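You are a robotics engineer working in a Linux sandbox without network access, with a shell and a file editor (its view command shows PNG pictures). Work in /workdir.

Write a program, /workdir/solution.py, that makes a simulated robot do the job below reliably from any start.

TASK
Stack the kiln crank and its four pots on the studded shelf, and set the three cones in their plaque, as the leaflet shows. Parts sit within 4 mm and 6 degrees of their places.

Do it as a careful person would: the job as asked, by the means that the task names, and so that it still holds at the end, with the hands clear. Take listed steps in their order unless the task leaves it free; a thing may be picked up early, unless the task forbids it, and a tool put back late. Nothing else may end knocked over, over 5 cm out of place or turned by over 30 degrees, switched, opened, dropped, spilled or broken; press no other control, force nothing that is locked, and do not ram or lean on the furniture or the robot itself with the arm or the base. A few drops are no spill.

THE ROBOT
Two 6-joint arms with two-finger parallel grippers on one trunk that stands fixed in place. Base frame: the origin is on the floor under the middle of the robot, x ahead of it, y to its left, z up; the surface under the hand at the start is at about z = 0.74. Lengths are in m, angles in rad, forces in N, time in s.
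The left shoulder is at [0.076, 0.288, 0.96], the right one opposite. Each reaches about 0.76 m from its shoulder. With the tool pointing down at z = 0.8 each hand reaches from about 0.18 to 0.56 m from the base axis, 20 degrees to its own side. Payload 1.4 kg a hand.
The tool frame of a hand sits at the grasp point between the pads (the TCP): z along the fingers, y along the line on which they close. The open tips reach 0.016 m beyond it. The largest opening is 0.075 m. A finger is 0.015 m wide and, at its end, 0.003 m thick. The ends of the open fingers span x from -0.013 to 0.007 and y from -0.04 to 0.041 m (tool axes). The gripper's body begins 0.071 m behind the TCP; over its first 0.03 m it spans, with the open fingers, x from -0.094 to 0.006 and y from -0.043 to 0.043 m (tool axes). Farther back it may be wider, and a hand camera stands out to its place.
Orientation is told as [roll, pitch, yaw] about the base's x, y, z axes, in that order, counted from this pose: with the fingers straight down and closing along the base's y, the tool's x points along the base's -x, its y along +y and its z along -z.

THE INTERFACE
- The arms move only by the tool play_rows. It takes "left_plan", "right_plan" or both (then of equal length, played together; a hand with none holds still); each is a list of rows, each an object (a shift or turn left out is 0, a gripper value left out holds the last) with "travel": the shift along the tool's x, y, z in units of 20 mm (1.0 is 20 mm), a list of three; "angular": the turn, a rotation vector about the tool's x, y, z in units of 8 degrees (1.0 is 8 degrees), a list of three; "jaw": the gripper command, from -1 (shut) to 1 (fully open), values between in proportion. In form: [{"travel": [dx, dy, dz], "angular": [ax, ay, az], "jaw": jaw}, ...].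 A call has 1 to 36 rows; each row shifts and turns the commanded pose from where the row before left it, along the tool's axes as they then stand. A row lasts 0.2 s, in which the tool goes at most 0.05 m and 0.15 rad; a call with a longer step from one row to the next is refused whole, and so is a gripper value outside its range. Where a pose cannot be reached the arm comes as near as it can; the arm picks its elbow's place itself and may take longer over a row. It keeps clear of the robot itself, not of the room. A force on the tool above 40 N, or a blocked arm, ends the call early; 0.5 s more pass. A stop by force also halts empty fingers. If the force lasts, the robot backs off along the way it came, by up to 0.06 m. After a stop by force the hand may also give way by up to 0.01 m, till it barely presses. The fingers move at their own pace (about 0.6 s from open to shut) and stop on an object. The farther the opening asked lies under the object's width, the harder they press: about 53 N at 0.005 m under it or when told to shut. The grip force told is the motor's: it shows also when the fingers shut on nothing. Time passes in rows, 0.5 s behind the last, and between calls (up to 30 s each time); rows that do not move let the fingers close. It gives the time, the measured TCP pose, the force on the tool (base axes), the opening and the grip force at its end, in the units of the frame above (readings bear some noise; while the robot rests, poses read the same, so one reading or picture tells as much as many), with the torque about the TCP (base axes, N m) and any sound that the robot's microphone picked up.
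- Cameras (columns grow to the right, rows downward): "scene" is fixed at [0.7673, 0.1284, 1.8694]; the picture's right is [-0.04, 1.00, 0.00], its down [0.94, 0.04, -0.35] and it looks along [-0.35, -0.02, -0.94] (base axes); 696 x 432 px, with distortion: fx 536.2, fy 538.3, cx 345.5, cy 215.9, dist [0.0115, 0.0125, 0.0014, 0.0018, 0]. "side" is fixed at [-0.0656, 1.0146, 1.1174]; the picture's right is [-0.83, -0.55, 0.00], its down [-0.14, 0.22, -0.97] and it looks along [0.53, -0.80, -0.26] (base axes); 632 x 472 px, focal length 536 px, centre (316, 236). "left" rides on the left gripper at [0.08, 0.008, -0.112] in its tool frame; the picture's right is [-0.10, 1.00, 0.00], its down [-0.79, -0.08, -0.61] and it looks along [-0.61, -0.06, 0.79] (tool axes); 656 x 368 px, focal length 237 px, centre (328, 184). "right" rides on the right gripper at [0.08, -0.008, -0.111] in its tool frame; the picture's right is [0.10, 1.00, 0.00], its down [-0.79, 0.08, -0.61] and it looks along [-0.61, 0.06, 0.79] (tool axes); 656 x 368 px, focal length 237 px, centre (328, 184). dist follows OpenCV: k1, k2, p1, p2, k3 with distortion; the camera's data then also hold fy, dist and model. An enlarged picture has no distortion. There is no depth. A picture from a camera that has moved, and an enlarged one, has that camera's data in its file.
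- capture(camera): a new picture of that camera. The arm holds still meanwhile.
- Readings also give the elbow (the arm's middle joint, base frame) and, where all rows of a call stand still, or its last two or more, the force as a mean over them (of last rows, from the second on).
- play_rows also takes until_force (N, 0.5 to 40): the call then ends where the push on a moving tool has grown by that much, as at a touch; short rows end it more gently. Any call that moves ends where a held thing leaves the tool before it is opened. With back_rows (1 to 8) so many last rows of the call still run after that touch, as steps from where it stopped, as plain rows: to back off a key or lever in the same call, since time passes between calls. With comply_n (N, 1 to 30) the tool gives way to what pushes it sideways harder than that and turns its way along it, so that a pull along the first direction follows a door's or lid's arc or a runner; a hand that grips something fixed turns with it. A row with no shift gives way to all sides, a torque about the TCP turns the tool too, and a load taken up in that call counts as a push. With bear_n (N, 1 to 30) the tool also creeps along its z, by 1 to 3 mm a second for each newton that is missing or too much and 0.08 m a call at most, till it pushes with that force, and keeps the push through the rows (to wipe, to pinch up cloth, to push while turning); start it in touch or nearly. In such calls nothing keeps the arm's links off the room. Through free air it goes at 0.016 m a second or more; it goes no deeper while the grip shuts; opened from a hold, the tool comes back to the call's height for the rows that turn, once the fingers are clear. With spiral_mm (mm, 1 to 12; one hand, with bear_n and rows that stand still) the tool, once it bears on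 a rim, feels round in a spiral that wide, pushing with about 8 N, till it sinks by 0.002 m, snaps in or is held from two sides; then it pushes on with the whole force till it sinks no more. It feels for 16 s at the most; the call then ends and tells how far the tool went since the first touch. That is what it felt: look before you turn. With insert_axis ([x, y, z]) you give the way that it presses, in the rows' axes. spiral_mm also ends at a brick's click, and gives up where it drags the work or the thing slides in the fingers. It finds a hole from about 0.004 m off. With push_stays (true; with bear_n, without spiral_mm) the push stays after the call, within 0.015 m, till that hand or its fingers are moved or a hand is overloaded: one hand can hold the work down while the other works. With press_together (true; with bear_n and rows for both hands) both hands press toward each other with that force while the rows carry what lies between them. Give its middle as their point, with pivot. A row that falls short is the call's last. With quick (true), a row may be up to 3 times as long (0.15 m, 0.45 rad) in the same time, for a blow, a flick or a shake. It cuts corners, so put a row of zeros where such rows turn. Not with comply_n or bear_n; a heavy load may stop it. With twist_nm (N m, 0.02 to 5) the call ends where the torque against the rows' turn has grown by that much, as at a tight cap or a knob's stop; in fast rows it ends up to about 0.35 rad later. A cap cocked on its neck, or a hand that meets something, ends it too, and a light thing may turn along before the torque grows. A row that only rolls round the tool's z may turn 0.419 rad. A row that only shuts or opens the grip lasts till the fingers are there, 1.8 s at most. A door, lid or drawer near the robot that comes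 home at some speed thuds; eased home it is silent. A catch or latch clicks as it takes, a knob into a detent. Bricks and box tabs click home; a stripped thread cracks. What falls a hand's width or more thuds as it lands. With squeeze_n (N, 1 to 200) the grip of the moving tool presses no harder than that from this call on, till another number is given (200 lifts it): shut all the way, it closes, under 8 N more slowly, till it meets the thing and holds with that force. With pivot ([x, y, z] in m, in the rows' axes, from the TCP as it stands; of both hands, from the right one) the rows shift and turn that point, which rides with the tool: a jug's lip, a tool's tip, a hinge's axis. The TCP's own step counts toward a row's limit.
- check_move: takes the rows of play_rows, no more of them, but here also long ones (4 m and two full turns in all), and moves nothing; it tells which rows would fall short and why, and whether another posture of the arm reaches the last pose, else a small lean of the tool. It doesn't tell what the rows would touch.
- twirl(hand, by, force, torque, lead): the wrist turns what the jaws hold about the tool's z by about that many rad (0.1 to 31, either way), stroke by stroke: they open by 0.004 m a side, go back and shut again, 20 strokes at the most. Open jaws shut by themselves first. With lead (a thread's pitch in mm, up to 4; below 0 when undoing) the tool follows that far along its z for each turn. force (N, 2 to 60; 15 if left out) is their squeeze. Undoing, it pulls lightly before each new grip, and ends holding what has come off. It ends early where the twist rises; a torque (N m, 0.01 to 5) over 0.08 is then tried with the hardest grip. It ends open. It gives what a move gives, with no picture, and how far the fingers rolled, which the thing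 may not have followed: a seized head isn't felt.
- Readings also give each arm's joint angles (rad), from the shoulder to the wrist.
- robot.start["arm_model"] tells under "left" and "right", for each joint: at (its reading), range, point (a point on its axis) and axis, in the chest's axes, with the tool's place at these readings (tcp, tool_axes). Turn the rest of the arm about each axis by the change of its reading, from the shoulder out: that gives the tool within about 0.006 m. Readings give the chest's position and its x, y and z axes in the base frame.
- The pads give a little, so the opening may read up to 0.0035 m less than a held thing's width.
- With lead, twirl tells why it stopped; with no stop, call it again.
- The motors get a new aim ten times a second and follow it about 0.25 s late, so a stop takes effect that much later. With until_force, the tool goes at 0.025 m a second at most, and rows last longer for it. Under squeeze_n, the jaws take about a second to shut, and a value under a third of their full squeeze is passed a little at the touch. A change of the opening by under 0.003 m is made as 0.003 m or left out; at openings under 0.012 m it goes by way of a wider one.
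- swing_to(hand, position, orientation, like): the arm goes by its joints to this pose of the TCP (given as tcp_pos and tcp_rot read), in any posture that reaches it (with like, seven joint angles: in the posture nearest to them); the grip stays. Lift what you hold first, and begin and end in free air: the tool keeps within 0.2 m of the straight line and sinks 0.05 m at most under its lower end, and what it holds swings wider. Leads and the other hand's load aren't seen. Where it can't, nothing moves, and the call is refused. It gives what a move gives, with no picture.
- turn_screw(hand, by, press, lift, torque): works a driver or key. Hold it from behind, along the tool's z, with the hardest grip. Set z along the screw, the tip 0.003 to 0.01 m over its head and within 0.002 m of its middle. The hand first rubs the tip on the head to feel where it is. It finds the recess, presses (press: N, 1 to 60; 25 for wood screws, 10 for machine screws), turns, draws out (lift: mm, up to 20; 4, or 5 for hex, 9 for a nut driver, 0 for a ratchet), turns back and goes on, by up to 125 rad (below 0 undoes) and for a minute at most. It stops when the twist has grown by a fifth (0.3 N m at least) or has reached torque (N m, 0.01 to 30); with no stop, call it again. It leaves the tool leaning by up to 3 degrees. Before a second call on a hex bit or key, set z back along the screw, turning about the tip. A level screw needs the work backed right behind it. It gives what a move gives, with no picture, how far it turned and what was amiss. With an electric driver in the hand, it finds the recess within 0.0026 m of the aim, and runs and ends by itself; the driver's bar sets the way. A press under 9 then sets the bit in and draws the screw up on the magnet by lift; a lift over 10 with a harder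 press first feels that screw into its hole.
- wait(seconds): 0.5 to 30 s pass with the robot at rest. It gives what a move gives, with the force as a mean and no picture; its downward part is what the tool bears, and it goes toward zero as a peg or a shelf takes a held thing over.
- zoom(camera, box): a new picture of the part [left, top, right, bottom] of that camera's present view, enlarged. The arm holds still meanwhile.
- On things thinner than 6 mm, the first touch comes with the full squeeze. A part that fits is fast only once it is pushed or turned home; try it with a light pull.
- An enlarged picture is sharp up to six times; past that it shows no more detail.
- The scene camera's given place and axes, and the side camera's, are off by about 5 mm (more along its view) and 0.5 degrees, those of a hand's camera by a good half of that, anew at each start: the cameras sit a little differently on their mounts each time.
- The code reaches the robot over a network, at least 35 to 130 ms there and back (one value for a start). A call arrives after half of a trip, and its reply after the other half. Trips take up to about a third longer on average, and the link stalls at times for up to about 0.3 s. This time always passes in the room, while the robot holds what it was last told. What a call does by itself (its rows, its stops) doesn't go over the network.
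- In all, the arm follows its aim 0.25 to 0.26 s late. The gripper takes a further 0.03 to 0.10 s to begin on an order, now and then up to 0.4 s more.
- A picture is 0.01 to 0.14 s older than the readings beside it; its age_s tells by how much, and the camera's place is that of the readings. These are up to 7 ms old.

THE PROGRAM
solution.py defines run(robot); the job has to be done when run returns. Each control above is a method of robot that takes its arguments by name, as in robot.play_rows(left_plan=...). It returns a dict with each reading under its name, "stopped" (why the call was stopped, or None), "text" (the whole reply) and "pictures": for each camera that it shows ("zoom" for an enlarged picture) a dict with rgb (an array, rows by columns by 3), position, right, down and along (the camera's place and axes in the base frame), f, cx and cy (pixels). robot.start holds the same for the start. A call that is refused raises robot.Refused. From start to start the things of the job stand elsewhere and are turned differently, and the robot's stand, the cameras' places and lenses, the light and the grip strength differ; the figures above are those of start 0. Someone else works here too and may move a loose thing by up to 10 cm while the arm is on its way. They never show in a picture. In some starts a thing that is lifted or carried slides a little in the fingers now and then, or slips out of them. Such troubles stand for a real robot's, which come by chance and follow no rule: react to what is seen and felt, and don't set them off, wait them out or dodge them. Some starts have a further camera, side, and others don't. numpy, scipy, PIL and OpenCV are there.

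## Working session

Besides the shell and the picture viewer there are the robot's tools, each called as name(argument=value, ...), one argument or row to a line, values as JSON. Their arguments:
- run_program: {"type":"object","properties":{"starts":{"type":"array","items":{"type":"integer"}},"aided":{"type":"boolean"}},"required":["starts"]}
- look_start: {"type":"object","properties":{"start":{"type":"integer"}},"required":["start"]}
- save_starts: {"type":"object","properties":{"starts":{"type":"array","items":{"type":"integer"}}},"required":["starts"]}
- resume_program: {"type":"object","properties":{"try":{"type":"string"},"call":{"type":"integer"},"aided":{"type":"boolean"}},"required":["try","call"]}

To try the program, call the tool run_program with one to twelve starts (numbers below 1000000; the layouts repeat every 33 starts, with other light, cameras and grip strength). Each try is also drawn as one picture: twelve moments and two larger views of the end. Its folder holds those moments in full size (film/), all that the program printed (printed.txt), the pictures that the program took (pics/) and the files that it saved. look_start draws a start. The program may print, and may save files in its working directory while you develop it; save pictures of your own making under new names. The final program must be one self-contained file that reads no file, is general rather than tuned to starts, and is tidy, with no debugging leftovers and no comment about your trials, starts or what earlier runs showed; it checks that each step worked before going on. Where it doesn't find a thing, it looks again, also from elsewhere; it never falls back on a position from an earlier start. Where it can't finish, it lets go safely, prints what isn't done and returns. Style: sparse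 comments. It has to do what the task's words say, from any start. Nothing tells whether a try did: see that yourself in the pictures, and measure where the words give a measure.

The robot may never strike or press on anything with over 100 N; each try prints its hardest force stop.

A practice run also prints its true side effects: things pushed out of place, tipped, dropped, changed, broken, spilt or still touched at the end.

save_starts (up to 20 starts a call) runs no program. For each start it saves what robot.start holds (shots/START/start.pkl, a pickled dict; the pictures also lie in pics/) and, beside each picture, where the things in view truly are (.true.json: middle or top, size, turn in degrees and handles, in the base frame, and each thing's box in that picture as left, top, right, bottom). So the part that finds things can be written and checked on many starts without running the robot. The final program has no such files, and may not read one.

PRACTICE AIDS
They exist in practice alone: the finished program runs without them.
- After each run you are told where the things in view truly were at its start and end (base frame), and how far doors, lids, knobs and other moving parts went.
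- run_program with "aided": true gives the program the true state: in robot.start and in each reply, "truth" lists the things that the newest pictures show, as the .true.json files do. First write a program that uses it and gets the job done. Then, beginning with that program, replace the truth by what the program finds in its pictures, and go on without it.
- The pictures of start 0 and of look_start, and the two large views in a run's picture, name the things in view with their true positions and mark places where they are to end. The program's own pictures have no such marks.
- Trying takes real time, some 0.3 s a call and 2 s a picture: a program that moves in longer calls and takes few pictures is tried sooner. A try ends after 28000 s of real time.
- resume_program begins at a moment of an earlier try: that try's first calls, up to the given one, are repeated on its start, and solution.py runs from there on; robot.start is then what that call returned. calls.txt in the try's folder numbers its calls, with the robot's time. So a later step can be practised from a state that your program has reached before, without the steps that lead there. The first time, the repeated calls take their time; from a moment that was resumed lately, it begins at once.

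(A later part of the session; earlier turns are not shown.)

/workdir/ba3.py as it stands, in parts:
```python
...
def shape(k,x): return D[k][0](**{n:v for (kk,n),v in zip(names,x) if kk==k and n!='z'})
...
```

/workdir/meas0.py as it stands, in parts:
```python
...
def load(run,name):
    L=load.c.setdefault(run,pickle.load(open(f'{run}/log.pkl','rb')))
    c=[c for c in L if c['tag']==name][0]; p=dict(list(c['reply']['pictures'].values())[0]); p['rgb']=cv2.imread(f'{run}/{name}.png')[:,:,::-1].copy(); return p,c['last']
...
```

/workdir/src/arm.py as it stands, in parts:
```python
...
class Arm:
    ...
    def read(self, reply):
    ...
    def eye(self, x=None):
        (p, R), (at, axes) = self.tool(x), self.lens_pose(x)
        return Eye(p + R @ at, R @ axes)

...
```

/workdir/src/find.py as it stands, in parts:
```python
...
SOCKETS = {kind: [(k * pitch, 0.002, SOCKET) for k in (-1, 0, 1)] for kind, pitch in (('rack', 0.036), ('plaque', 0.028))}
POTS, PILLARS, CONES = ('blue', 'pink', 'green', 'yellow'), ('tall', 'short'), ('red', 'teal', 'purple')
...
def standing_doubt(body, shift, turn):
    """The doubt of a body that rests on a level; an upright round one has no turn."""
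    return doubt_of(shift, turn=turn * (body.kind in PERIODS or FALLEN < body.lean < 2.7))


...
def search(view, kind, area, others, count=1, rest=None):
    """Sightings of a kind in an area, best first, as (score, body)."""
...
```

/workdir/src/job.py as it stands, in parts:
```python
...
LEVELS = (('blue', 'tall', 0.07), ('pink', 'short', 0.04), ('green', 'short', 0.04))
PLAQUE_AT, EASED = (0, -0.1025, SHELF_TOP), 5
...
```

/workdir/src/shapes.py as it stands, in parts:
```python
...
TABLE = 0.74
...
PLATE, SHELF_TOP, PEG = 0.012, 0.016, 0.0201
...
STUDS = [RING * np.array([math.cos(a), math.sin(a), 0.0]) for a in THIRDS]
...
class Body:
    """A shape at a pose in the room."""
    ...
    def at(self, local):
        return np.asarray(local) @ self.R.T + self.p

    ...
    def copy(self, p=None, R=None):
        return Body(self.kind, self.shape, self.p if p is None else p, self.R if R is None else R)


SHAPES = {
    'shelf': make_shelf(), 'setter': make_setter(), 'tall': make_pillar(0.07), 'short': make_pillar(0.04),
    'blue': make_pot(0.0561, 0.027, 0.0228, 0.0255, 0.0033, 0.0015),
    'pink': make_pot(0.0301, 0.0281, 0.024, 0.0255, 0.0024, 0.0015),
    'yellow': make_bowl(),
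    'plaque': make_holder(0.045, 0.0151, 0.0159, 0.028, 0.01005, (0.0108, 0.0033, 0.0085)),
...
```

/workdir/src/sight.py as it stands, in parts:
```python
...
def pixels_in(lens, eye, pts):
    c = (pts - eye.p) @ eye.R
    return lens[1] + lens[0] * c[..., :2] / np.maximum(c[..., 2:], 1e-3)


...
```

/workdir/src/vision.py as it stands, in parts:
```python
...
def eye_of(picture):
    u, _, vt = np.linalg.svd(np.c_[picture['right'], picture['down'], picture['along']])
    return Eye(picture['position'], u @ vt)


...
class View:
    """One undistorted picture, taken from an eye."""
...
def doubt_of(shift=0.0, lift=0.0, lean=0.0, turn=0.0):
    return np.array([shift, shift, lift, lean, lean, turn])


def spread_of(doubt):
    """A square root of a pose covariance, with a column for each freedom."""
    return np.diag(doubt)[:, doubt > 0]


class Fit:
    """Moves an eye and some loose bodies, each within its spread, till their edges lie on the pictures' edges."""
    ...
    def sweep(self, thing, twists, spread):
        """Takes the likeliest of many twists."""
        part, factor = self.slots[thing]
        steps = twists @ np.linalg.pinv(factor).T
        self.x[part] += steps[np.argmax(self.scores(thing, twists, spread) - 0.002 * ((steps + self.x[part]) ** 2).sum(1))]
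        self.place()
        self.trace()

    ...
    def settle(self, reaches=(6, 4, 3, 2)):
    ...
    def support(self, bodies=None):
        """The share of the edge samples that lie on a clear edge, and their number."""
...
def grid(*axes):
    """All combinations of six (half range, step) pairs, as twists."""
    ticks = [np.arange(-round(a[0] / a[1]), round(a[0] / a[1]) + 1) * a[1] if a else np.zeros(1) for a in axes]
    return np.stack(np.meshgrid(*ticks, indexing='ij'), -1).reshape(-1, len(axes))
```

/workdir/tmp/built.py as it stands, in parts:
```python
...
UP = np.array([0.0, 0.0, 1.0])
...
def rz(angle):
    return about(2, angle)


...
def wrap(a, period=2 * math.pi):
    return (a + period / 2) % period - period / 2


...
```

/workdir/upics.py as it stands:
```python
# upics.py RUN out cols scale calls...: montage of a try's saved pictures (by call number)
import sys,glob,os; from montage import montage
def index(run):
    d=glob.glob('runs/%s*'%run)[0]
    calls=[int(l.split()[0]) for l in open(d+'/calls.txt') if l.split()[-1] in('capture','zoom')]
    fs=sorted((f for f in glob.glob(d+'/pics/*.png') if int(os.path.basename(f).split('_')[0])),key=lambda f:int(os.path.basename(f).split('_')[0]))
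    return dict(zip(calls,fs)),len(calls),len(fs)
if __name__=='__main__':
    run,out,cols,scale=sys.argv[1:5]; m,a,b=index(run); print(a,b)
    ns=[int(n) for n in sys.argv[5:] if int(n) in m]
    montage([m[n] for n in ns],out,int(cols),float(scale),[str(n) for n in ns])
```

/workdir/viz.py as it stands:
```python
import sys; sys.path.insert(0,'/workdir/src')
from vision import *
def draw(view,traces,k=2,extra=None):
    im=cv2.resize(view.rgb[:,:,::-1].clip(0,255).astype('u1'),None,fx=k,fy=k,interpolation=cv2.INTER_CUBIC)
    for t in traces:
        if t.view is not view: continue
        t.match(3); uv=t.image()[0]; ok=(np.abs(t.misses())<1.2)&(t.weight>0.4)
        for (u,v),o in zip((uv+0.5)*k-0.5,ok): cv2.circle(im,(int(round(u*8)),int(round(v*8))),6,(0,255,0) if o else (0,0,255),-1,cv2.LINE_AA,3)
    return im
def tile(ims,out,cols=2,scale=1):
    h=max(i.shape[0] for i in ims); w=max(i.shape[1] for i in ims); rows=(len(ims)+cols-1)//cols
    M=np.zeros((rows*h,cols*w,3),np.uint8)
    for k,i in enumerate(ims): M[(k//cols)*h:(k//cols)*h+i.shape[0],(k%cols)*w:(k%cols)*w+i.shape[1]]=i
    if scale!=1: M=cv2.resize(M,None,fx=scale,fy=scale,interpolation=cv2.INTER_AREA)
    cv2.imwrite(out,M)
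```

View /workdir/tmp/a.png

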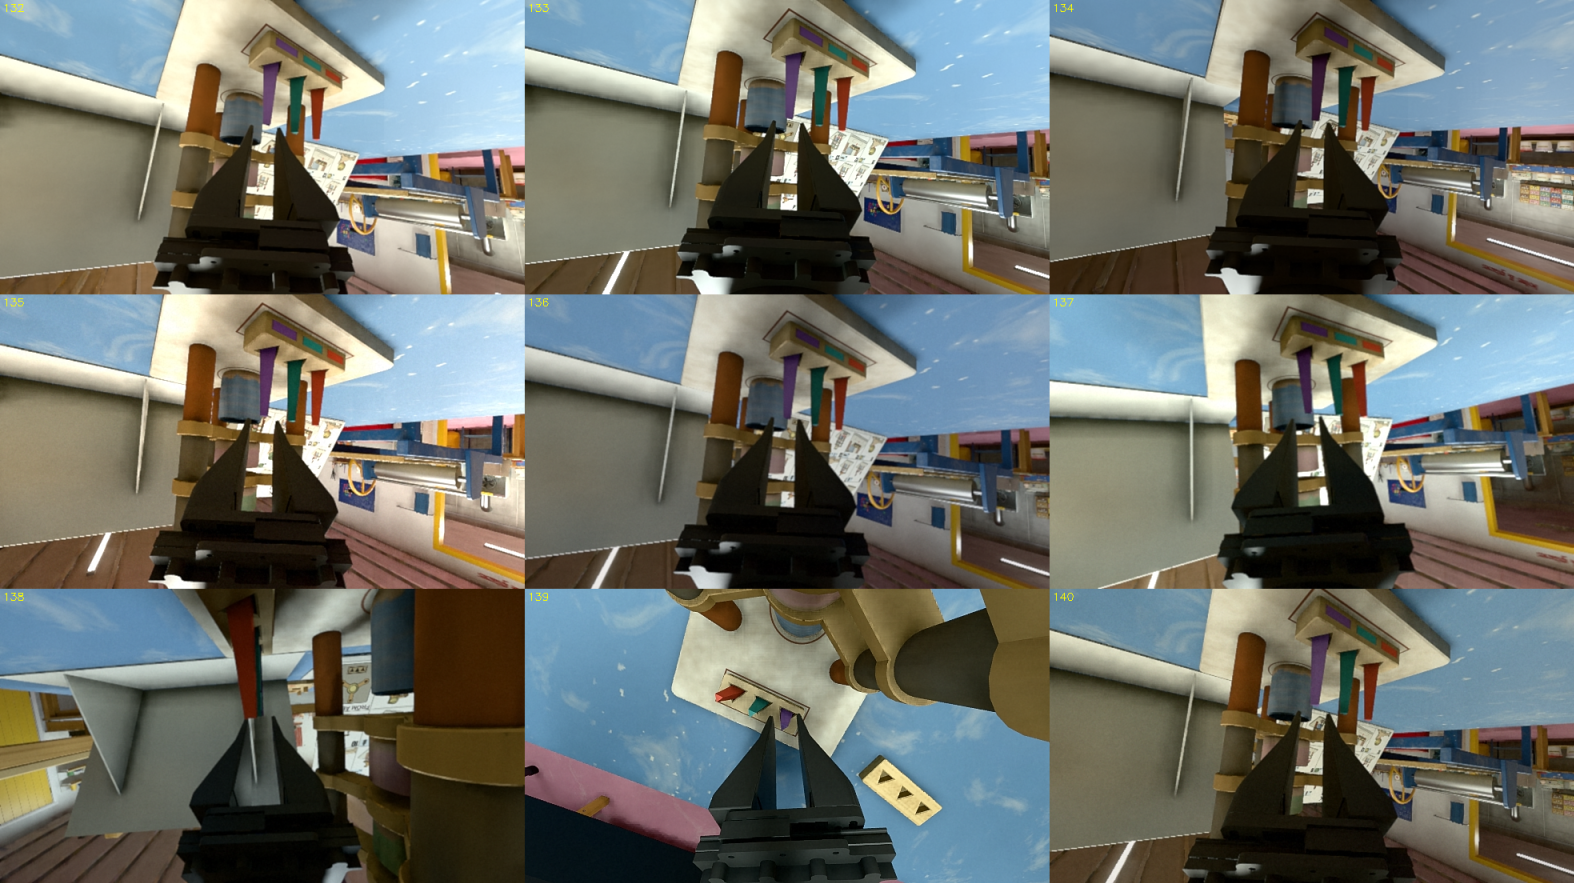

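```bash
cd /workdir && cat > uend.py <<'E'
# uend.py NNN out: final scene zooms of unaided tries, warped to a view of the shelf; measures yellow and plaque against the shelf
import sys,glob,json,re,cv2,numpy as np; sys.path.insert(0,'src')
from upics import index; from viz import tile
from job import *
def pic(f):
    j=json.load(open(f[:-3]+'json')); j['rgb']=cv2.imread(f)[:,:,::-1].copy(); return j
def mosaic(parts):
    f=parts[0]['f']; lo=np.min([[-p['cx'],-p['cy']] for p in parts],0); hi=np.max([[p['rgb'].shape[1]-p['cx'],p['rgb'].shape[0]-p['cy']] for p in parts],0)
    rgb=np.zeros((int(hi[1]-lo[1]),int(hi[0]-lo[0]),3),np.uint8); c=-lo
    for p in parts:
        k=f/p['f']; M=np.c_[k*np.eye(2),c-0.5-k*(np.array([p['cx'],p['cy']])-0.5)]
        cv2.warpAffine(p['rgb'],M,rgb.shape[1::-1],rgb,cv2.INTER_LINEAR,cv2.BORDER_TRANSPARENT)
    return {**parts[0],'rgb':rgb,'cx':c[0],'cy':c[1]}
ims=[]
for a in sys.argv[3:]:
    s,x,y,yaw=a.split(','); m,_,_=index('%s_start%s'%(sys.argv[1],s)); ks=sorted(m)
    hand=[k for k in ks if re.search('left|right',m[k])][-1]
    P=mosaic([pic(m[k]) for k in ks if k>hand+1][-9:]); eye=eye_of(P)
    R=rz(math.radians(float(yaw))); o=np.array([float(x),float(y),TABLE])+R@[0,0.0222,0]
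    uv=pixels_in((np.array([P['f']]*2),np.array([P['cx'],P['cy']])),eye,o+R@[0,-0.03,0.08]).astype(int)
    im=cv2.getRectSubPix(P['rgb'][:,:,::-1].copy(),(330,330),tuple(map(float,uv))); im=cv2.resize(im,None,fx=1.5,fy=1.5,interpolation=cv2.INTER_CUBIC)
    cv2.putText(im,s,(4,18),0,0.6,(0,255,255),2); ims.append(im)
tile(ims,sys.argv[2],3 if len(ims)<10 else 4,1.0)
E
python uend.py 036 tmp/a.png 132,.537,.138,-92 133,.487,.089,-93 134,.583,.051,-86 135,.52,.109,-93 136,.525,.2,-90 137,.432,.207,-85 138,.578,.089,3 139,.44,.116,-91 140,.475,.15,-90
```

```text
(no output)
```

View /workdir/tmp/a.png

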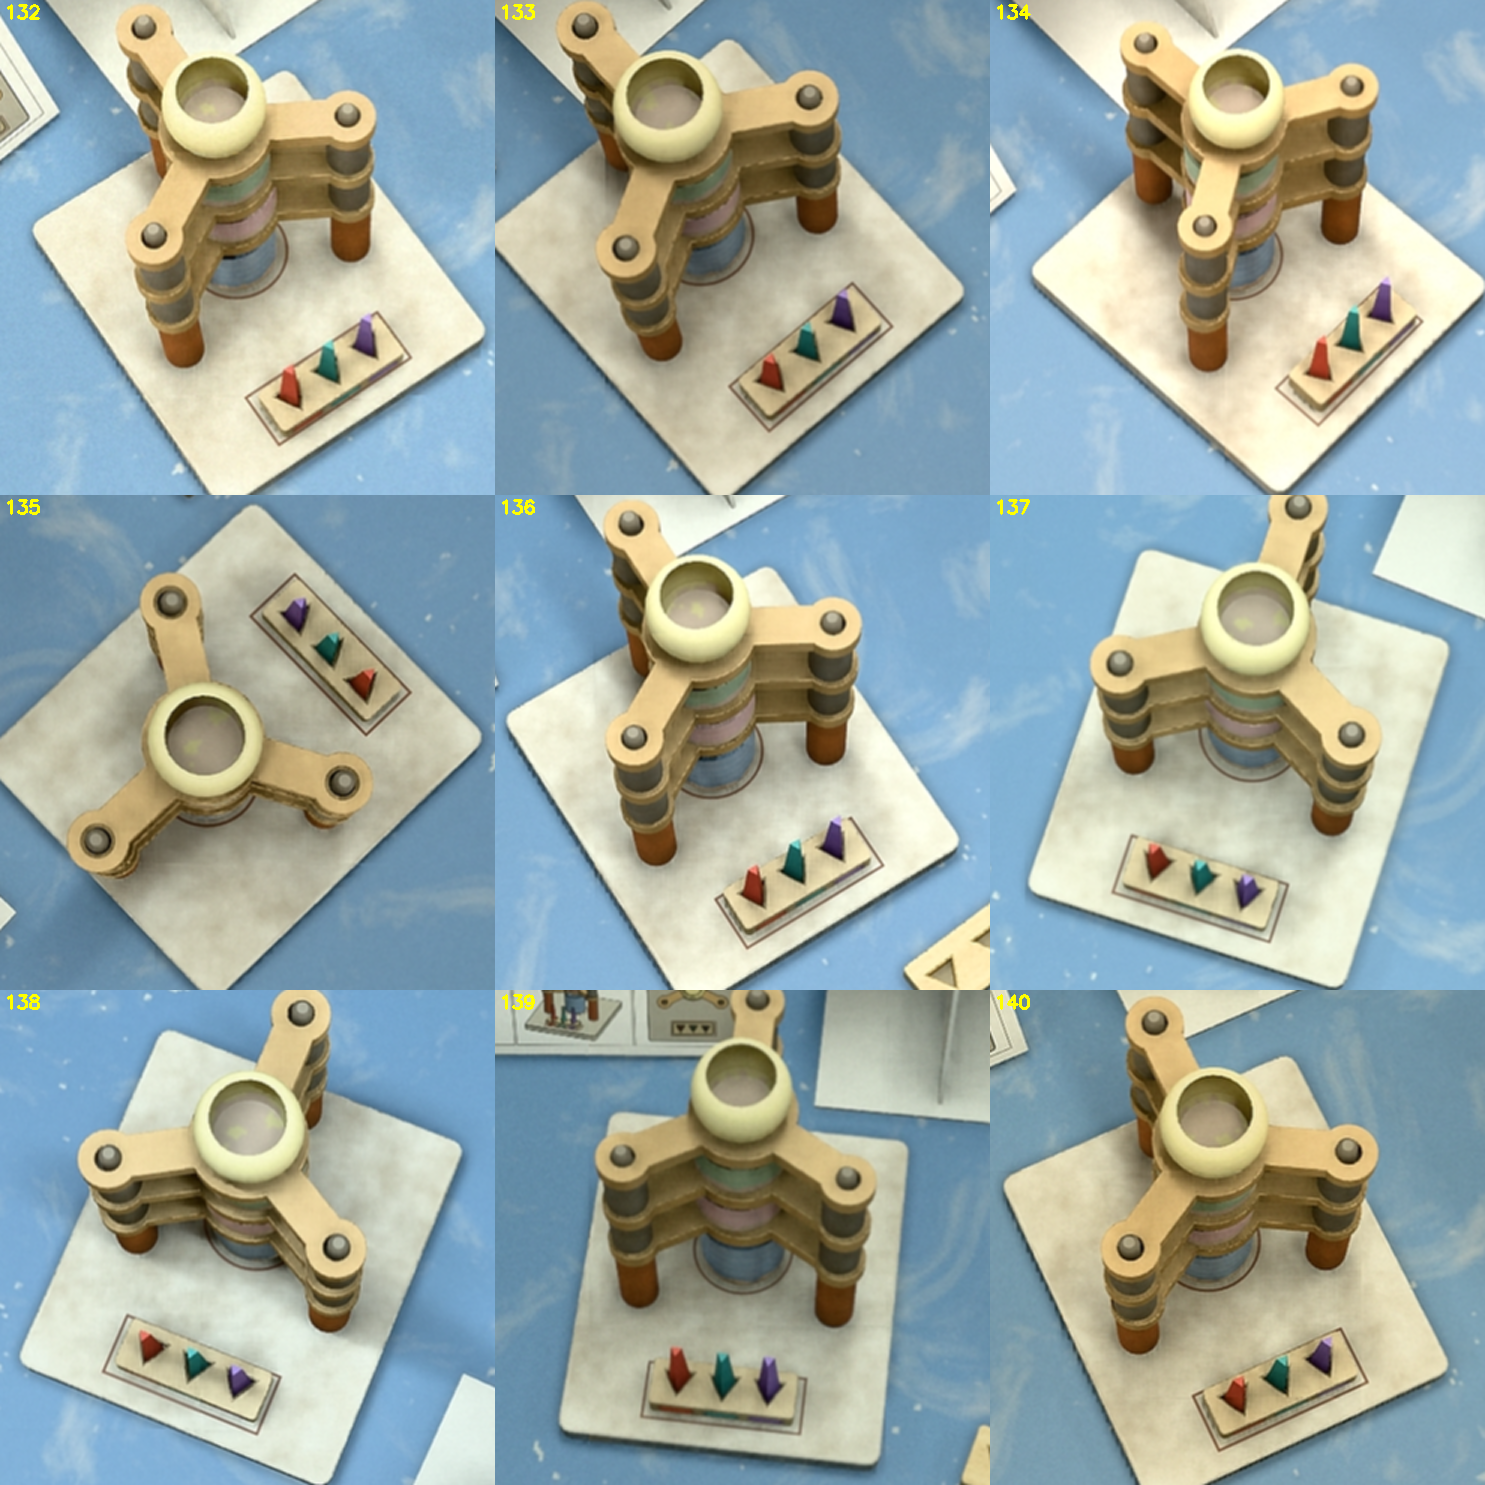

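```bash
cd /workdir && cat dev.py; cat sm.sh; cat >> uend.py <<'E'
E
cat > umeas.py <<'E'
# umeas.py NNN s,x,y,yaw ...: fits shelf, top setter, yellow, plaque and cones to the final scene zooms; offsets in the shelf's frame
import sys; src=open('uend.py').read().split('ims=[]')[0]; exec(src)
for a in sys.argv[2:]:
    s,x,y,yaw=a.split(','); m,_,_=index('%s_start%s'%(sys.argv[1],s)); ks=sorted(m)
    hand=[k for k in ks if re.search('left|right',m[k])][-1]
    P=mosaic([pic(m[k]) for k in ks if k>hand+1][-9:]); eye=eye_of(P); view=View(P,eye)
    R=rz(math.radians(float(yaw))); o=np.array([float(x),float(y),TABLE])+R@[0,0.0222,0]
    mk=lambda k,l:Body(k,SHAPES[k],o+R@np.array(l,float),R)
    shelf=mk('shelf',(0,0,0)); B=[shelf,mk('blue',(0,0,SHELF_TOP))]; z=SHELF_TOP
    for pot,pil,h in LEVELS:
        if pot!='blue': B.append(mk(pot,(0,0,z)))
        B+=[mk(pil,st+z*UP) for st in STUDS]; z+=h; B.append(mk('setter',(0,0,z))); z+=PLATE
    yel=mk('yellow',(0,0,z)); pl=mk('plaque',PLAQUE_AT); cones=[Body(k,SHAPES[k],pl.at(at),R) for k,at in zip(CONES,SOCKETS['plaque'])]
    ideal={b:b.copy() for b in [yel,pl]+cones}; allb=B+[yel,pl]+cones
    fit=Fit([view],B,{b:spread_of(standing_doubt(b,0.0008,0.01)) for b in B[1:]},spread_of(doubt_of(0.006,0.012,0.01,0.01)))
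    fit.sweep(eye,grid(*[(0.03,0.003)]*2,0,0,0,0),4); fit.settle((6,5,4,3,2))
    fit=Fit([view],allb,{b:spread_of(standing_doubt(b,0.004 if b in ideal else 0.0008,0.1 if b in ideal else 0.01)) for b in allb[1:]},spread_of(doubt_of(0.002,0.004,0.003,0.003))); fit.settle((5,4,3,2))
    print(s,'fit %.2f'%fit.support()[0],' '.join('%s %.1f mm %.1f deg (%.2f)'%(b.kind,1000*np.hypot(*(b.p-i.p)[:2]),math.degrees(wrap(b.yaw-i.yaw,2*math.pi)),fit.support([b])[0]) for b,i in ideal.items()))
E
python umeas.py 036 132,.537,.138,-92 133,.487,.089,-93 134,.583,.051,-86 135,.52,.109,-93 136,.525,.2,-90 137,.432,.207,-85 138,.578,.089,3 139,.44,.116,-91 140,.475,.15,-90
```

```text
# dev harness: logs calls (for replay) and traces the job's steps
import sys,pickle,time,traceback,os,glob; sys.path.insert(0,'/workdir/src'); sys.path.insert(0,'/workdir')
import job as J, sight as S, arm as A, find as F_, vision as V
from job import *
from truth import bodies_of
np.set_printoptions(precision=1,suppress=True,linewidth=200)
LIMIT=[1150,14]; TROUBLES=[0]; ARMS=[]; KEEP=None; OUT=None; ROBOT=None; VIZ=None; T0=time.time()
def say(*a): print('[%d]'%ROBOT.n,*a,file=OUT,flush=True)
class Tap:
    def __init__(s,robot):
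        s.r=robot; s.start=robot.start; s.Refused=robot.Refused; s.n=0; s.f=open('log.pkl','wb'); s.dump('start',{},robot.start); s.truth=robot.start.get('truth'); s.last=robot.start
    def dump(s,n,kw,r):
        r=dict(r); r['pictures']={c:{**p,'rgb':cv2.imencode('.png',np.ascontiguousarray(p['rgb']),[cv2.IMWRITE_PNG_COMPRESSION,1])[1]} for c,p in r.get('pictures',{}).items()}
        pickle.dump((n,kw,r),s.f); s.f.flush()
    def __getattr__(s,n):
        def call(**kw):
            s.n+=1
            if s.n>LIMIT[0] or TROUBLES[0]>LIMIT[1]: say('ABORT'); raise End()
            r=getattr(s.r,n)(**kw); s.dump(n,kw,r); s.note(n,r); return r
        return call
    def note(s,n,r):
        s.truth=r.get('truth') or s.truth
        if 'time' in r:
            s.last=r
            odd=[k+':'+str(r[k]) for k in r if k not in s.start and k not in('truth',) and 'allow a turn' not in k and 'mean force' not in k and 'so far' not in k]
            if odd or r['stopped']: say('REPLY',r['stopped'],odd)
def read_log(path,want=None):
    with open(path,'rb') as f:
        for i in range(10**6):
            try: n,kw,r=pickle.load(f)
            except EOFError: return
            for p in r['pictures'].values() if want is None or i in want or i==0 else (): p['rgb']=cv2.imdecode(p['rgb'],cv2.IMREAD_UNCHANGED)
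            yield n,kw,r
class End(BaseException): pass
class Replay(Tap):
    Refused=RuntimeError
    def __init__(s,path,stop=10**9,first=0): s.it=read_log(path,range(max(first-60,0),10**6)); s.start=next(s.it)[2]; s.n=0; s.truth=s.start.get('truth'); s.stop=stop
    def __getattr__(s,n):
        def call(**kw):
            kind=lambda n,kw:n if n!='play_rows' else 'grip' if 'squeeze_n' in kw else 'move'
            x=s.__dict__.pop('ahead',None) or next(s.it,None); want=kind(n,kw)
            if n=='wait' and x and x[0]!='wait': s.ahead=x; return s.lastmove
            if x and kind(*x[:2])!='move' and want=='move' and s.__dict__.get('spare',0)<8: s.ahead=x; s.spare=s.__dict__.get('spare',0)+1; return s.lastmove
            s.spare=0; s.n+=1
            while x and kind(*x[:2])=='move' and want!='move':
                for a in ARMS: a.read(x[2]); a.carry()
                s.lastmove=x[2]; x=next(s.it,None); s.n+=1
            if x and x[0]=='play_rows': s.lastmove=x[2]
            if x is None or x[0]!=n or s.n>s.stop: say('END of replay',n,x and x[0]); raise End()
            s.note(n,x[2]); return x[2]
        return call
def wrap_method(cls,name,after=None,before=None):
    f=getattr(cls,name)
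    def g(self,*a,**k):
        if before: before(self,*a,**k)
        t=time.time(); r=f(self,*a,**k)
        if after: after(self,r,time.time()-t,*a,**k)
        return r
    setattr(cls,name,g)
mm=lambda v:np.asarray(v)*1000
def on_look(s,fit,t,arm,focus=None,target=None):
    if fit is None: return say('  look FAILED',arm.hand)
    m=''
    for b in (target,arm.held):
        if b is not None: m+=' %s %s %.2f/%d'%(b.kind,mm(fit.twist(b)),*fit.support([b]))
    say('  look',arm.hand[0],mm(fit.twist(fit.eye)),'%.2f/%d'%fit.support(),m,'SUSPECT '+str([(b.kind,'%.2f/%d'%fit.support([b])) for b in s.suspects]) if s.suspects else '','%.0fs'%t)
    if KEEP is not None: KEEP[ROBOT.n]=([(v,Eye(v.eye.p,v.eye.R)) for v in fit.views],[b.copy() for b in fit.blockers],arm.tool(),arm.held and fit.bodies.index(arm.held),arm.width)
    if VIZ and VIZ[0]<=ROBOT.n<=VIZ[1]:
        from viz import draw,tile
        tile([draw(v,fit.traces,1.5) for v in fit.views],'/workdir/tmp/v%d.png'%ROBOT.n,2)
def versus(room):
    T=bodies_of([t for t in ROBOT.truth or []]); P=[]
    for t in T:
        c=[b for b in room.all(t.kind) if np.linalg.norm((b.p-t.p)[:2])<0.03]
        if c: P.append((t,min(c,key=lambda b:np.linalg.norm((b.p-t.p)[:2]))))
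    if len(P)<3: return ''
    a=np.array([t.p[:2] for t,b in P]); b=np.array([b.p[:2] for t,b in P]); a0=a-a.mean(0); b0=b-b.mean(0)
    th=math.atan2((b0[:,0]*a0[:,1]-b0[:,1]*a0[:,0]).sum(),(a0*b0).sum()); r=b0@rz(th)[:2,:2].T-a0
    return 'vs truth %d/%d shift %s turn %.1f rms %.1f max %.1f'%(len(P),len(T),mm(b.mean(0)-a.mean(0)),math.degrees(th),1000*np.sqrt((r**2).sum(1).mean()),1000*np.linalg.norm(r,axis=1).max())
def on_pick(s,m):
    g=m.take.grasp; R=g.poses[1][1]
    say('PICK',m.body.kind,m.take.arm.hand,mm(m.body.p),'->',mm(m.goal.p),'tilt %d pt %s cost %.1f+%.1f'%(round(math.degrees(math.acos(-R[2,2]))),mm(g.point),m.take.cost,m.give.cost))
def install():
    wrap_method(Sight,'look',on_look)
    wrap_method(Sight,'survey',lambda s,r,t:say('survey %.0fs'%t,mm(s.room.corner),s.missing(),versus(s.room)))
    wrap_method(Sight,'lose',lambda s,r,t,b:say('LOST',b.kind,mm(b.p)))
    wrap_method(Sight,'admit',lambda s,r,t,b:hasattr(s,'surveyed') and say('FOUND',b.kind,mm(b.p),'lean %d'%math.degrees(b.lean)))
    wrap_method(Sight,'find_mount',lambda s,r,t,a:(setattr(s,'surveyed',1),say('mount',r,mm(a.x[PART['mount']]))))
    wrap_method(Job,'begin',lambda s,r,t:say('begun %.0fs'%t,s.sight.missing(),versus(s.room)))
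    wrap_method(Job,'pick',None,on_pick); wrap_method(Job,'review',None,snap)
    wrap_method(Job,'place',lambda s,r,t,g,seat:say('PLACED',s.move.body.kind,mm(s.move.body.p-s.move.goal.p),'vs shelf',mm(s.room.one('shelf').local(s.move.body.p)),'yaw %.1f'%math.degrees(wrap(s.move.body.yaw-s.room.one('shelf').yaw,PERIODS.get(s.move.body.kind,1e-9))),'t=%.0f'%(time.time()-T0)))
    def attempt(s,tw,*a,f=Fit.attempt):
        b=next(iter(tw)); p,R=b.p.copy(),b.R.copy(); s0=s.support(tw); flip=np.linalg.norm(tw[b][3:])>3; got=[]
        def again(r,g=s.again): g(r); got.append(s.support(tw)); return s
        if flip: s.again=again
        r=f(s,tw,*a); s.__dict__.pop('again',0)
        if flip: say('  FLIPPED' if r else '  noflip',b.kind,len(tw),'%.2f/%d->%.2f/%d'%(*s0,*got[0]))
        elif r: say('  LEAP',b.kind,mm(b.p-p),np.degrees(log(b.R@R.T)),'%.2f->%.2f/%d'%(s0[0],*s.support(tw)))
        return r
    Fit.attempt=attempt
    wrap_method(Arm,'settle',lambda s,r,t,*a,**k:say('  settle',mm(r),'in',ROBOT.n-s.n0),lambda s,*a,**k:setattr(s,'n0',ROBOT.n))
    wrap_method(Arm,'grip',lambda s,r,t,w,*a:w==0 and say('  grip',round(s.width*1000,1),s.squeeze))
    wrap_method(Arm,'release',lambda s,r,t,w:say('  jump',mm(s.tool()[0]-s.p0)),lambda s,w:(setattr(s,'p0',s.tool()[0]),say('  release at',mm(s.held.p),'force',s.force)))
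    wrap_method(Job,'inspect',lambda s,r,t,b:say('INSPECTED',b.kind,'AMISS' if b in s.amiss else '',mm(s.room.one('shelf').local(b.p)),'in',ROBOT.n-s.n0),lambda s,b:setattr(s,'n0',ROBOT.n))
    wrap_method(Arm,'shift',lambda s,r,t,p,R,**k:say('    shift miss',mm(p-s.tool()[0]),mm(log(R@s.tool()[1].T)),'droop',mm(s.droop),'F',s.force))
    f=Trouble.__init__
    Trouble.__init__=lambda s,*a:(say('TROUBLE',*a),TROUBLES.__setitem__(0,TROUBLES[0]+1),f(s,*a))[2]
class P(pickle.Pickler):
    def persistent_id(s,o):
        if isinstance(o,Tap): return 'robot'
        if isinstance(o,Shape):
            for k,v in SHAPES.items():
                if v is o: return k
class U(pickle.Unpickler):
    def persistent_load(s,k): return ROBOT if k=='robot' else SHAPES[k]
SNAPDIR='.'
def snap(job):
    ARMS[:]=job.arms
    os.makedirs(SNAPDIR+'/snap',exist_ok=True)
    with open(SNAPDIR+'/snap/%04d.pkl'%ROBOT.n,'wb') as f: P(f).dump(job)
def run_dir(run): return sorted(glob.glob('/workdir/runs/%s*'%run),key=len)[0]
def load_snap(run,n):
    """the last snapshot at or before call n"""
    fs=[f for f in sorted(glob.glob(run_dir(run)+'/snap/*.pkl')) if int(f[-8:-4])<=n]
    if not fs: return None,0
    job=U(open(fs[-1],'rb')).load()
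    job.__dict__.setdefault('studs',None); job.sight.__dict__.setdefault('refound',set()); job.__dict__.setdefault('amiss',set()); job.__dict__.setdefault('shaken',set()); [a.__dict__.setdefault('bearing',False) for a in job.arms]; job.sight.__dict__.setdefault('arms',job.arms); job.__dict__.setdefault('unfound',{}); job.sight.__dict__.setdefault('lenses',{'scene':lens_of(job.sight.scene),**{a.hand:a.lens for a in job.arms}}); job.shunned=[s for s in job.shunned if isinstance(s,Stance) and hasattr(s,'body')]; job.sight.lost=[b for b in job.sight.lost if isinstance(b,Body)]
    return job,int(fs[-1][-8:-4])
def resumed(job):
    def run(robot):
        def make(r): J.Job=Job; job.begin=lambda:job.__dict__.pop('begin'); return job
        J.Job=make
        J.run(robot)
    return run
def main(robot,body=None,resume=None):
    global OUT,ROBOT,T0
    OUT=open('out.txt','w'); ROBOT=Tap(robot); TROUBLES[0]=0; T0=time.time()
    if not getattr(J,'installed',0): install(); J.installed=1
    if resume:
        job,n=load_snap(*resume); assert n==resume[1],n; body=resumed(job); open('base.txt','w').write('%s %d'%resume)
    try: (body or J.run)(ROBOT)
    except End: print('dev abort')
    except Exception: say(traceback.format_exc()); print(traceback.format_exc()[-300:])
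    say('took %.0fs'%(time.time()-T0))
def replay(run,first=0,last=10**9,viz=False,save=False):
    global OUT,VIZ,ROBOT,SNAPDIR
    OUT=sys.stdout; VIZ=(first,last) if viz else None; d=run_dir(run); SNAPDIR=d if save else '/tmp'
    ROBOT=Replay(d+'/log.pkl',last,first)
    if not getattr(J,'installed',0): install(); J.installed=1
    job,n=load_snap(run,first) if first or os.path.exists(d+'/base.txt') else (None,0)
    while ROBOT.n<n: ROBOT.n+=1; next(ROBOT.it)
    try: (resumed(job) if job else J.run)(ROBOT)
    except (End,Trouble): pass
    return job
if __name__=='__main__':
    a=sys.argv[1:]; flags=[x for x in a if x[0]=='-']; a=[x for x in a if x[0]!='-']
    import dev; dev.replay(a[0],*map(int,a[1:]),viz='-v' in flags,save='-s' in flags)
#!/bin/bash
# sm.sh RUN [from to]: summary of a run's log
awk -v a=${2:-0} -v b=${3:-99999} '{n=substr($1,2,length($1)-2)+0; if(n>=a&&n<=b) print}' /workdir/runs/$1/out.txt | grep -E "${4:-PICK|DROP|PLACED|INSPECTED|TROUBLE|LOST|FOUND|LEAP|FLIPPED|REPLY|FAILED|SUSPECT|took|begun|survey|Error}" | sed 's/droop \[[^]]*\]//; s/  */ /g; s/\[ /[/g' | cut -c1-170
132 fit 0.81 yellow 1.1 mm 0.0 deg (0.66) plaque 1.2 mm -1.1 deg (0.47) red 3.4 mm -0.7 deg (0.82) teal 3.7 mm -0.6 deg (0.90) purple 2.9 mm -0.7 deg (0.90)
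133 fit 0.83 yellow 1.4 mm 0.0 deg (0.64) plaque 0.6 mm -0.3 deg (0.84) red 1.3 mm -0.7 deg (0.88) teal 1.4 mm -0.5 deg (0.89) purple 0.8 mm 0.7 deg (0.98)
134 fit 0.83 yellow 2.3 mm 0.0 deg (0.67) plaque 2.3 mm -0.6 deg (0.84) red 2.1 mm -0.3 deg (0.92) teal 2.5 mm 0.1 deg (0.98) purple 2.9 mm -0.0 deg (0.93)
135 fit 0.82 yellow 2.0 mm 0.0 deg (0.55) plaque 1.6 mm -0.2 deg (0.91) red 1.7 mm -1.0 deg (0.85) teal 2.0 mm -0.5 deg (0.97) purple 1.7 mm -0.4 deg (0.86)
136 fit 0.85 yellow 0.7 mm 0.0 deg (0.67) plaque 1.5 mm -0.6 deg (0.81) red 1.8 mm -0.3 deg (0.82) teal 1.9 mm -1.3 deg (0.97) purple 1.3 mm -0.6 deg (0.98)
137 fit 0.80 yellow 1.7 mm 0.0 deg (0.68) plaque 0.8 mm -0.3 deg (0.79) red 0.7 mm 0.3 deg (0.97) teal 0.4 mm 0.5 deg (0.97) purple 0.6 mm 0.1 deg (0.98)
138 fit 0.81 yellow 0.5 mm 0.0 deg (0.60) plaque 1.5 mm 0.7 deg (0.87) red 1.1 mm -0.5 deg (0.98) teal 2.4 mm 0.3 deg (0.97) purple 2.2 mm -0.3 deg (0.98)
139 fit 0.85 yellow 0.4 mm 0.0 deg (0.65) plaque 0.7 mm -0.2 deg (0.80) red 0.3 mm -0.6 deg (0.90) teal 0.2 mm -0.1 deg (0.97) purple 0.8 mm -0.2 deg (0.98)
140 fit 0.80 yellow 2.5 mm 0.0 deg (0.64) plaque 0.7 mm -0.2 deg (0.84) red 1.0 mm -0.8 deg (0.80) teal 1.2 mm -1.4 deg (0.97) purple 0.8 mm 0.4 deg (0.90)
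```

```bash
cd /workdir && printf "import sys; sys.path.insert(0,'/workdir')\nimport dev\ndev.LIMIT[0]=125\ndef run(robot): dev.main(robot)\n" > solution.py
```

```text
(no output)
```

run_program(
  starts=[131,164],
  aided=true,
)

```text
start 131: the program ran to its end; ended at 257 s after 125 calls; force stops 0; side effects: none; picture: runs/037_start131/film.png
truly, at the start (base frame, m): studded kiln shelf middle [0.586, 0.101, 0.752], turned -91.0 degrees; blue sake cup middle [0.336, -0.302, 0.768], turned -29.0 degrees; tall crank pillar middle [0.43, -0.155, 0.785], turned 47.0 degrees; tall crank pillar middle [0.479, -0.289, 0.785], turned -106.0 degrees; tall crank pillar middle [0.678, -0.07, 0.785], turned 48.0 degrees; three-armed setter middle [0.425, 0.305, 0.746], turned -87.0 degrees; pink ramekin middle [0.617, -0.176, 0.755], turned 61.0 degrees; short crank pillar middle [0.368, 0.149, 0.77], turned 134.0 degrees; short crank pillar middle [0.562, -0.386, 0.77], turned 57.0 degrees; short crank pillar middle [0.532, -0.051, 0.77], turned -16.0 degrees; three-armed setter middle [0.592, 0.311, 0.746], turned -83.0 degrees; green ramekin middle [0.654, -0.317, 0.755], turned 166.0 degrees; short crank pillar middle [0.393, 0.051, 0.77], turned -23.0 degrees; short crank pillar middle [0.55, -0.245, 0.77], turned -93.0 degrees; short crank pillar middle [0.437, -0.208, 0.77], turned 90.0 degrees; three-armed setter middle [0.468, 0.512, 0.746], turned -163.0 degrees
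truly, at the end (base frame, m): studded kiln shelf middle [0.586, 0.101, 0.752], turned -91.0 degrees; blue sake cup middle [0.611, 0.1, 0.784], turned 17.0 degrees; tall crank pillar middle [0.68, 0.1, 0.801], turned 91.0 degrees; tall crank pillar middle [0.573, 0.165, 0.801], turned -62.0 degrees; tall crank pillar middle [0.678, -0.07, 0.785], turned 48.0 degrees; three-armed setter middle [0.425, 0.305, 0.746], turned -87.0 degrees; pink ramekin middle [0.617, -0.176, 0.755], turned 61.0 degrees; short crank pillar middle [0.368, 0.149, 0.77], turned 134.0 degrees; short crank pillar middle [0.562, -0.386, 0.77], turned 57.0 degrees; short crank pillar middle [0.532, -0.051, 0.77], turned -16.0 degrees; three-armed setter middle [0.592, 0.311, 0.746], turned -83.0 degrees; green ramekin middle [0.654, -0.317, 0.755], turned 166.0 degrees; short crank pillar middle [0.393, 0.051, 0.77], turned -23.0 degrees; short crank pillar middle [0.55, -0.245, 0.77], turned -93.0 degrees; short crank pillar middle [0.437, -0.208, 0.77], turned 90.0 degrees; three-armed setter middle [0.468, 0.512, 0.746], turned -163.0 degrees
dev abort

start 164: the program ran to its end; ended at 264 s after 125 calls; force stops 0; side effects: none; picture: runs/037_start164/film.png
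truly, at the start (base frame, m): studded kiln shelf middle [0.586, 0.101, 0.752], turned -91.0 degrees; blue sake cup middle [0.336, -0.302, 0.768], turned -29.0 degrees; tall crank pillar middle [0.43, -0.155, 0.785], turned 47.0 degrees; tall crank pillar middle [0.479, -0.289, 0.785], turned -106.0 degrees; tall crank pillar middle [0.678, -0.07, 0.785], turned 48.0 degrees; three-armed setter middle [0.425, 0.305, 0.746], turned -87.0 degrees; pink ramekin middle [0.617, -0.176, 0.755], turned 61.0 degrees; short crank pillar middle [0.368, 0.149, 0.77], turned 134.0 degrees; short crank pillar middle [0.562, -0.386, 0.77], turned 57.0 degrees; short crank pillar middle [0.532, -0.051, 0.77], turned -16.0 degrees; three-armed setter middle [0.592, 0.311, 0.746], turned -83.0 degrees; green ramekin middle [0.654, -0.317, 0.755], turned 166.0 degrees; short crank pillar middle [0.393, 0.051, 0.77], turned -23.0 degrees; short crank pillar middle [0.55, -0.245, 0.77], turned -93.0 degrees; short crank pillar middle [0.437, -0.208, 0.77], turned 90.0 degrees; three-armed setter middle [0.468, 0.512, 0.746], turned -163.0 degrees
truly, at the end (base frame, m): studded kiln shelf middle [0.586, 0.101, 0.752], turned -91.0 degrees; blue sake cup middle [0.609, 0.101, 0.784], turned 15.0 degrees; tall crank pillar middle [0.68, 0.1, 0.801], turned 92.0 degrees; tall crank pillar middle [0.574, 0.164, 0.801], turned -76.0 degrees; tall crank pillar middle [0.678, -0.07, 0.785], turned 48.0 degrees; three-armed setter middle [0.425, 0.305, 0.746], turned -87.0 degrees; pink ramekin middle [0.617, -0.176, 0.755], turned 61.0 degrees; short crank pillar middle [0.368, 0.149, 0.77], turned 134.0 degrees; short crank pillar middle [0.562, -0.386, 0.77], turned 57.0 degrees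; short crank pillar middle [0.532, -0.051, 0.77], turned -16.0 degrees; three-armed setter middle [0.592, 0.311, 0.746], turned -83.0 degrees; green ramekin middle [0.654, -0.317, 0.755], turned 166.0 degrees; short crank pillar middle [0.393, 0.051, 0.77], turned -23.0 degrees; short crank pillar middle [0.55, -0.245, 0.77], turned -93.0 degrees; short crank pillar middle [0.437, -0.208, 0.77], turned 90.0 degrees; three-armed setter middle [0.468, 0.512, 0.746], turned -163.0 degrees
dev abort
```

```bash
cd /workdir && ./sm.sh 037_start131 58 125 "." ; echo; ./sm.sh 037_start164 0 125 "PICK|PLACED|TROUBLE|settle|LEAP|SUSP"
```

```text
[61] look l [-0.4 0.1 0. -0.4 -0.5 1. ] 0.89/1710 tall [0.1 0.2 0. 0. 0. 0. ] 0.89/444 4s
[62] shift miss [0.2 -1.4 1.2] [-3.6 -2.2 -0.4] F [-2.2 0.7 1.3]
[62] settle [0.2 -1.4 1.2] in 0
[63] shift miss [-0.4 -0. -1.3] [-0.8 0.4 -1.2] F [-1.8 0.5 1.4]
[65] look l [0.2 0.4 0.1 0.5 0. 0.2] 0.92/1581 tall [-0.4 0.9 0. 0. 0. 0. ] 0.94/446 4s
[66] shift miss [0.6 -0. -0.2] [6.2 -0.5 0.8] F [1.4 -0.3 1.1]
[66] settle [0.6 -0. -0.2] in 1
[67] grip 24.2 28.1
[68] shift miss [1.4 0.1 3.4] [-1.5 -1.8 0.6] F [0.7 -0.6 -1.5]
[70] look l [0.1 0.2 -0. 1.5 1.3 1.1] 0.91/1398 tall [1.1 -1.8 0. -16.8 -8.8 0.1] 0.93/319 5s
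[73] look l [0.2 -1.1 -0.5 -1.8 -1.1 -0.4] 0.93/1148 tall [-0. 0.2 -0.3 2.6 5.3 0.3] 0.94/221 4s
[74] shift miss [-0.2 0.2 0.2] [0.8 -2.3 2.8] F [0.8 -1.1 -0.9]
[76] look l [-0.4 0. -0.2 0.3 0.7 -0.1] 0.91/1148 tall [-0.3 0.2 -0.3 2.9 9.5 0.2] 0.88/207 3s
[77] shift miss [1.5 -1.2 1.3] [-0.8 0.9 -2.4] F [-4.4 0.3 1.5]
[78] shift miss [-0.5 0.1 -0.3] [1.1 0.7 1.3] F [-2.3 0.9 0.3]
[78] settle [-0.5 0.2 -0.3] in 2
[79] shift miss [-0.5 0.2 -0.4] [1.2 -0.4 2. ] F [-3.8 1.2 0. ]
[80] shift miss [-0.7 -0.2 -2.3] [1.9 0.3 1.3] F [4.6 -1.3 -0.1]
[81] shift miss [-0.5 0.7 -4.2] [-0.6 1.1 0.1] F [2.7 -1.1 0.7]
[82] shift miss [-0.5 0.5 -4.2] [-0.2 1.3 -0. ] F [-2.7 0.9 2.6]
[83] shift miss [-0.6 0.4 -5.2] [0. 2.5 -0.7] F [-0.8 -0.3 1.9]
[84] shift miss [0.3 0.4 0.9] [-0.3 -1.4 1. ] F [6.5 -1. -2.2]
[86] look l [-0.2 -0. -0.1 0.3 0.6 -0.2] 0.89/1155 tall [-0.6 0.3 -0.3 4.5 14.6 0.2] 0.89/205 4s
[87] shift miss [0.2 0.2 -1.4] [-0.6 1.9 0.3] F [-1.7 0.2 -0.4]
[87] settle [0.1 0.2 -1.4] in 1
[88] shift miss [0.7 0.4 -1.4] [0.8 0.8 1.1] F [-0.2 0.7 0.7]
[89] shift miss [0.7 0.3 -0.5] [-0.7 -3.7 0.2] F [-1.4 0.1 0.1]
[90] shift miss [0.1 0.5 0.6] [-0.1 -2.1 0.1] F [-2.9 0.8 -1.3]
[90] release at [678.5 95.8 756. ] force [-2.9 0.8 -1.3]
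[91] jump [0.5 -0.1 0.6]
[92] shift miss [-1.9 0.8 -0.5] [2.5 6. -0.1] F [7.3 -1.6 -0.4]
[94] look l [0.2 0.1 0.1 -0.1 -0.4 -0. ] 0.91/1105 tall [0.9 -0.3 0. 0. 0. 0. ] 0.88/360 3s
[94] PLACED tall [-0.8 0. 0. ] vs shelf [0.3 71.3 16. ] yaw 0.0 t=370
[94] PICK tall right [478.2 -294.1 740. ] -> [573.3 160.1 756. ] tilt 59 pt [0. 0. 56.] cost 0.0+0.1
[101] look r [1.7 -0.6 -1.5 4.2 -0.5 0.5] 0.89/2120 tall [0.5 0.1 0. 0. 0. 0. ] 0.95/408 5s
[102] shift miss [0.2 0. 0.3] [-4.6 -0.9 3.8] F [1.5 0.5 -1.1]
[102] settle [0.2 0. 0.3] in 0
[103] shift miss [1.1 0.4 0.5] [1.3 -2.1 -1.5] F [-0.4 -0.2 1.1]
[105] look r [-0.2 0.3 0.3 -1.3 1.3 0.6] 0.87/1976 tall [-1.5 -0.1 0. 0. 0. 0. ] 0.95/434 4s
[106] shift miss [-0. 0.2 0.1] [-3.2 6. -2. ] F [0. 0.2 2.7]
[106] settle [-0. 0.2 0.1] in 1
[107] grip 24.2 29.2
[108] shift miss [1.1 -0.1 -1.2] [-1.3 2.6 -2.5] F [-0.1 0.2 -1.7]
[110] look r [0.1 -0.3 -0.3 0.3 -0.4 -0.8] 0.91/2015 tall [1.5 0. 0.2 1.1 -8.4 -0. ] 0.97/337 4s
[113] look r [0.7 -0.6 -2.3 -1.7 1.2 -0.6] 0.82/2225 tall [1.5 1.5 0.1 14.7 -13.6 -0. ] 0.97/286 5s
[114] shift miss [0.1 0.7 0.5] [1.9 -5.2 1.5] F [0.3 -0.1 0. ]
[116] look r [-0.5 0.2 -0.8 -0.3 2.2 0.2] 0.93/2257 tall [1.3 1.3 0.1 10.7 -10.3 -0.1] 0.98/304 4s
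[117] shift miss [-0.2 -0.2 -1.1] [0.2 -0.5 -0.3] F [1.3 0.1 0.7]
[117] settle [-0.2 -0.2 -1.1] in 1
[118] shift miss [0.5 -0.7 -0.1] [-0.9 0.6 -1.3] F [2. 1.9 -0.7]
[119] shift miss [-0.2 -0.7 -0.4] [-3. 2.8 -0.9] F [1.4 0.1 0.4]
[120] shift miss [0.1 -1.3 -1.3] [-5.1 5.6 -0.9] F [2.8 1.9 -0.6]
[121] shift miss [-0.4 -1.6 -1.4] [-5.9 7. -1.1] F [1. 0.4 0.3]
[121] release at [573.4 161.7 756. ] force [1. 0.4 0.3]
[122] jump [0.4 0. -0.1]
[123] shift miss [0.3 -0. 1.4] [1.3 -0.3 -0. ] F [-0.1 -0.8 -0.8]
[125] look r [0.1 0.4 -0. 0.7 0.3 -0.3] 0.94/2202 tall [-0.5 -0.2 0. 0. 0. 0. ] 0.90/442 5s
[125] PLACED tall [-0.4 1.4 0. ] vs shelf [-64.3 -35.8 16. ] yaw -0.0 t=469

[24] PICK blue left [333.8 -308.1 740. ] -> [605.4 97.6 756. ] tilt 54 pt [0. 0. 38.] cost 0.1+0.0
[31] settle [0.5 -0.5 2.5] in 0
[40] settle [0.3 -1.3 3.3] in 6
[51] settle [-0.6 -0.1 -0.9] in 1
[57] PLACED blue [1.3 0. 0. ] vs shelf [0.2 0.6 16. ] yaw 0.0 t=261
[57] PICK tall left [427.2 -159.9 740. ] -> [678. 96.6 756. ] tilt 54 pt [0. 0. 56.] cost 0.1+0.1
[63] settle [-1.4 -0.9 0.1] in 0
[70] settle [0.8 0. 0.8] in 4
[81] settle [-0.4 0.8 0.2] in 1
[88] PLACED tall [-1.2 0.5 0. ] vs shelf [-0.4 69.4 16. ] yaw 0.0 t=343
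[88] PICK tall right [477.6 -294.5 740. ] -> [572.6 161. 756. ] tilt 65 pt [0. 0. 56.] cost 0.0+0.2
[96] settle [-0.3 1. 0.8] in 0
[100] settle [0.1 -0.8 0.4] in 1
[112] settle [0.6 -0.4 0.4] in 1
[120] PLACED tall [-1. 0.3 0. ] vs shelf [-63.4 -35.4 16. ] yaw 0.0 t=452
[120] PICK tall right [675.4 -73.5 740. ] -> [569.3 35.6 756. ] tilt 50 pt [0. 0. 56.] cost 0.1+0.0
[125] settle [0.3 -0. 1.2] in 0
```

```bash
cd /workdir && python - <<'E'
from upics import index; import cv2, numpy as np, json
from viz import tile
m,_,_=index('036_start131'); ims=[]
for k in (73,76,79,85,88,94,97,103):
    im=cv2.imread(m[k]); j=json.load(open(m[k][:-3]+'json')); print(k,j['position'],j['along'])
    c=cv2.resize(im[0:220,270:390],None,fx=3,fy=3,interpolation=cv2.INTER_CUBIC); cv2.putText(c,str(k),(4,18),0,0.6,(0,255,255),2); ims.append(c)
tile(ims,'tmp/a.png',4,1.0)
E
cat > solution.py <<'E'
def run(robot):
    r = robot.wait(seconds=0.5)
    print({k: r[k] for k in r if k.startswith('left')})
    r = robot.capture(camera='left')
    for t in r['truth']: print(t)
    r = robot.capture(camera='scene')
    for t in r['truth']:
        if 'tall' in t['name'] or 'blue' in t['name']: print(t)
E
```

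```text
73 [0.3712, -0.022, 0.8336] [0.452, -0.8918, -0.0181]
76 [0.5517, 0.1483, 0.8467] [0.9417, -0.3314, -0.0576]
79 [0.5565, 0.1497, 0.8368] [0.9429, -0.3317, -0.029]
85 [0.5521, 0.1512, 0.8468] [0.9431, -0.3309, -0.0325]
88 [0.5576, 0.1484, 0.8334] [0.9446, -0.3281, -0.0021]
94 [0.5564, 0.1507, 0.8452] [0.9403, -0.3388, -0.0326]
97 [0.5573, 0.1476, 0.8316] [0.9452, -0.3262, 0.0111]
103 [0.3196, -0.0403, 0.8284] [0.6684, -0.743, -0.0328]
```

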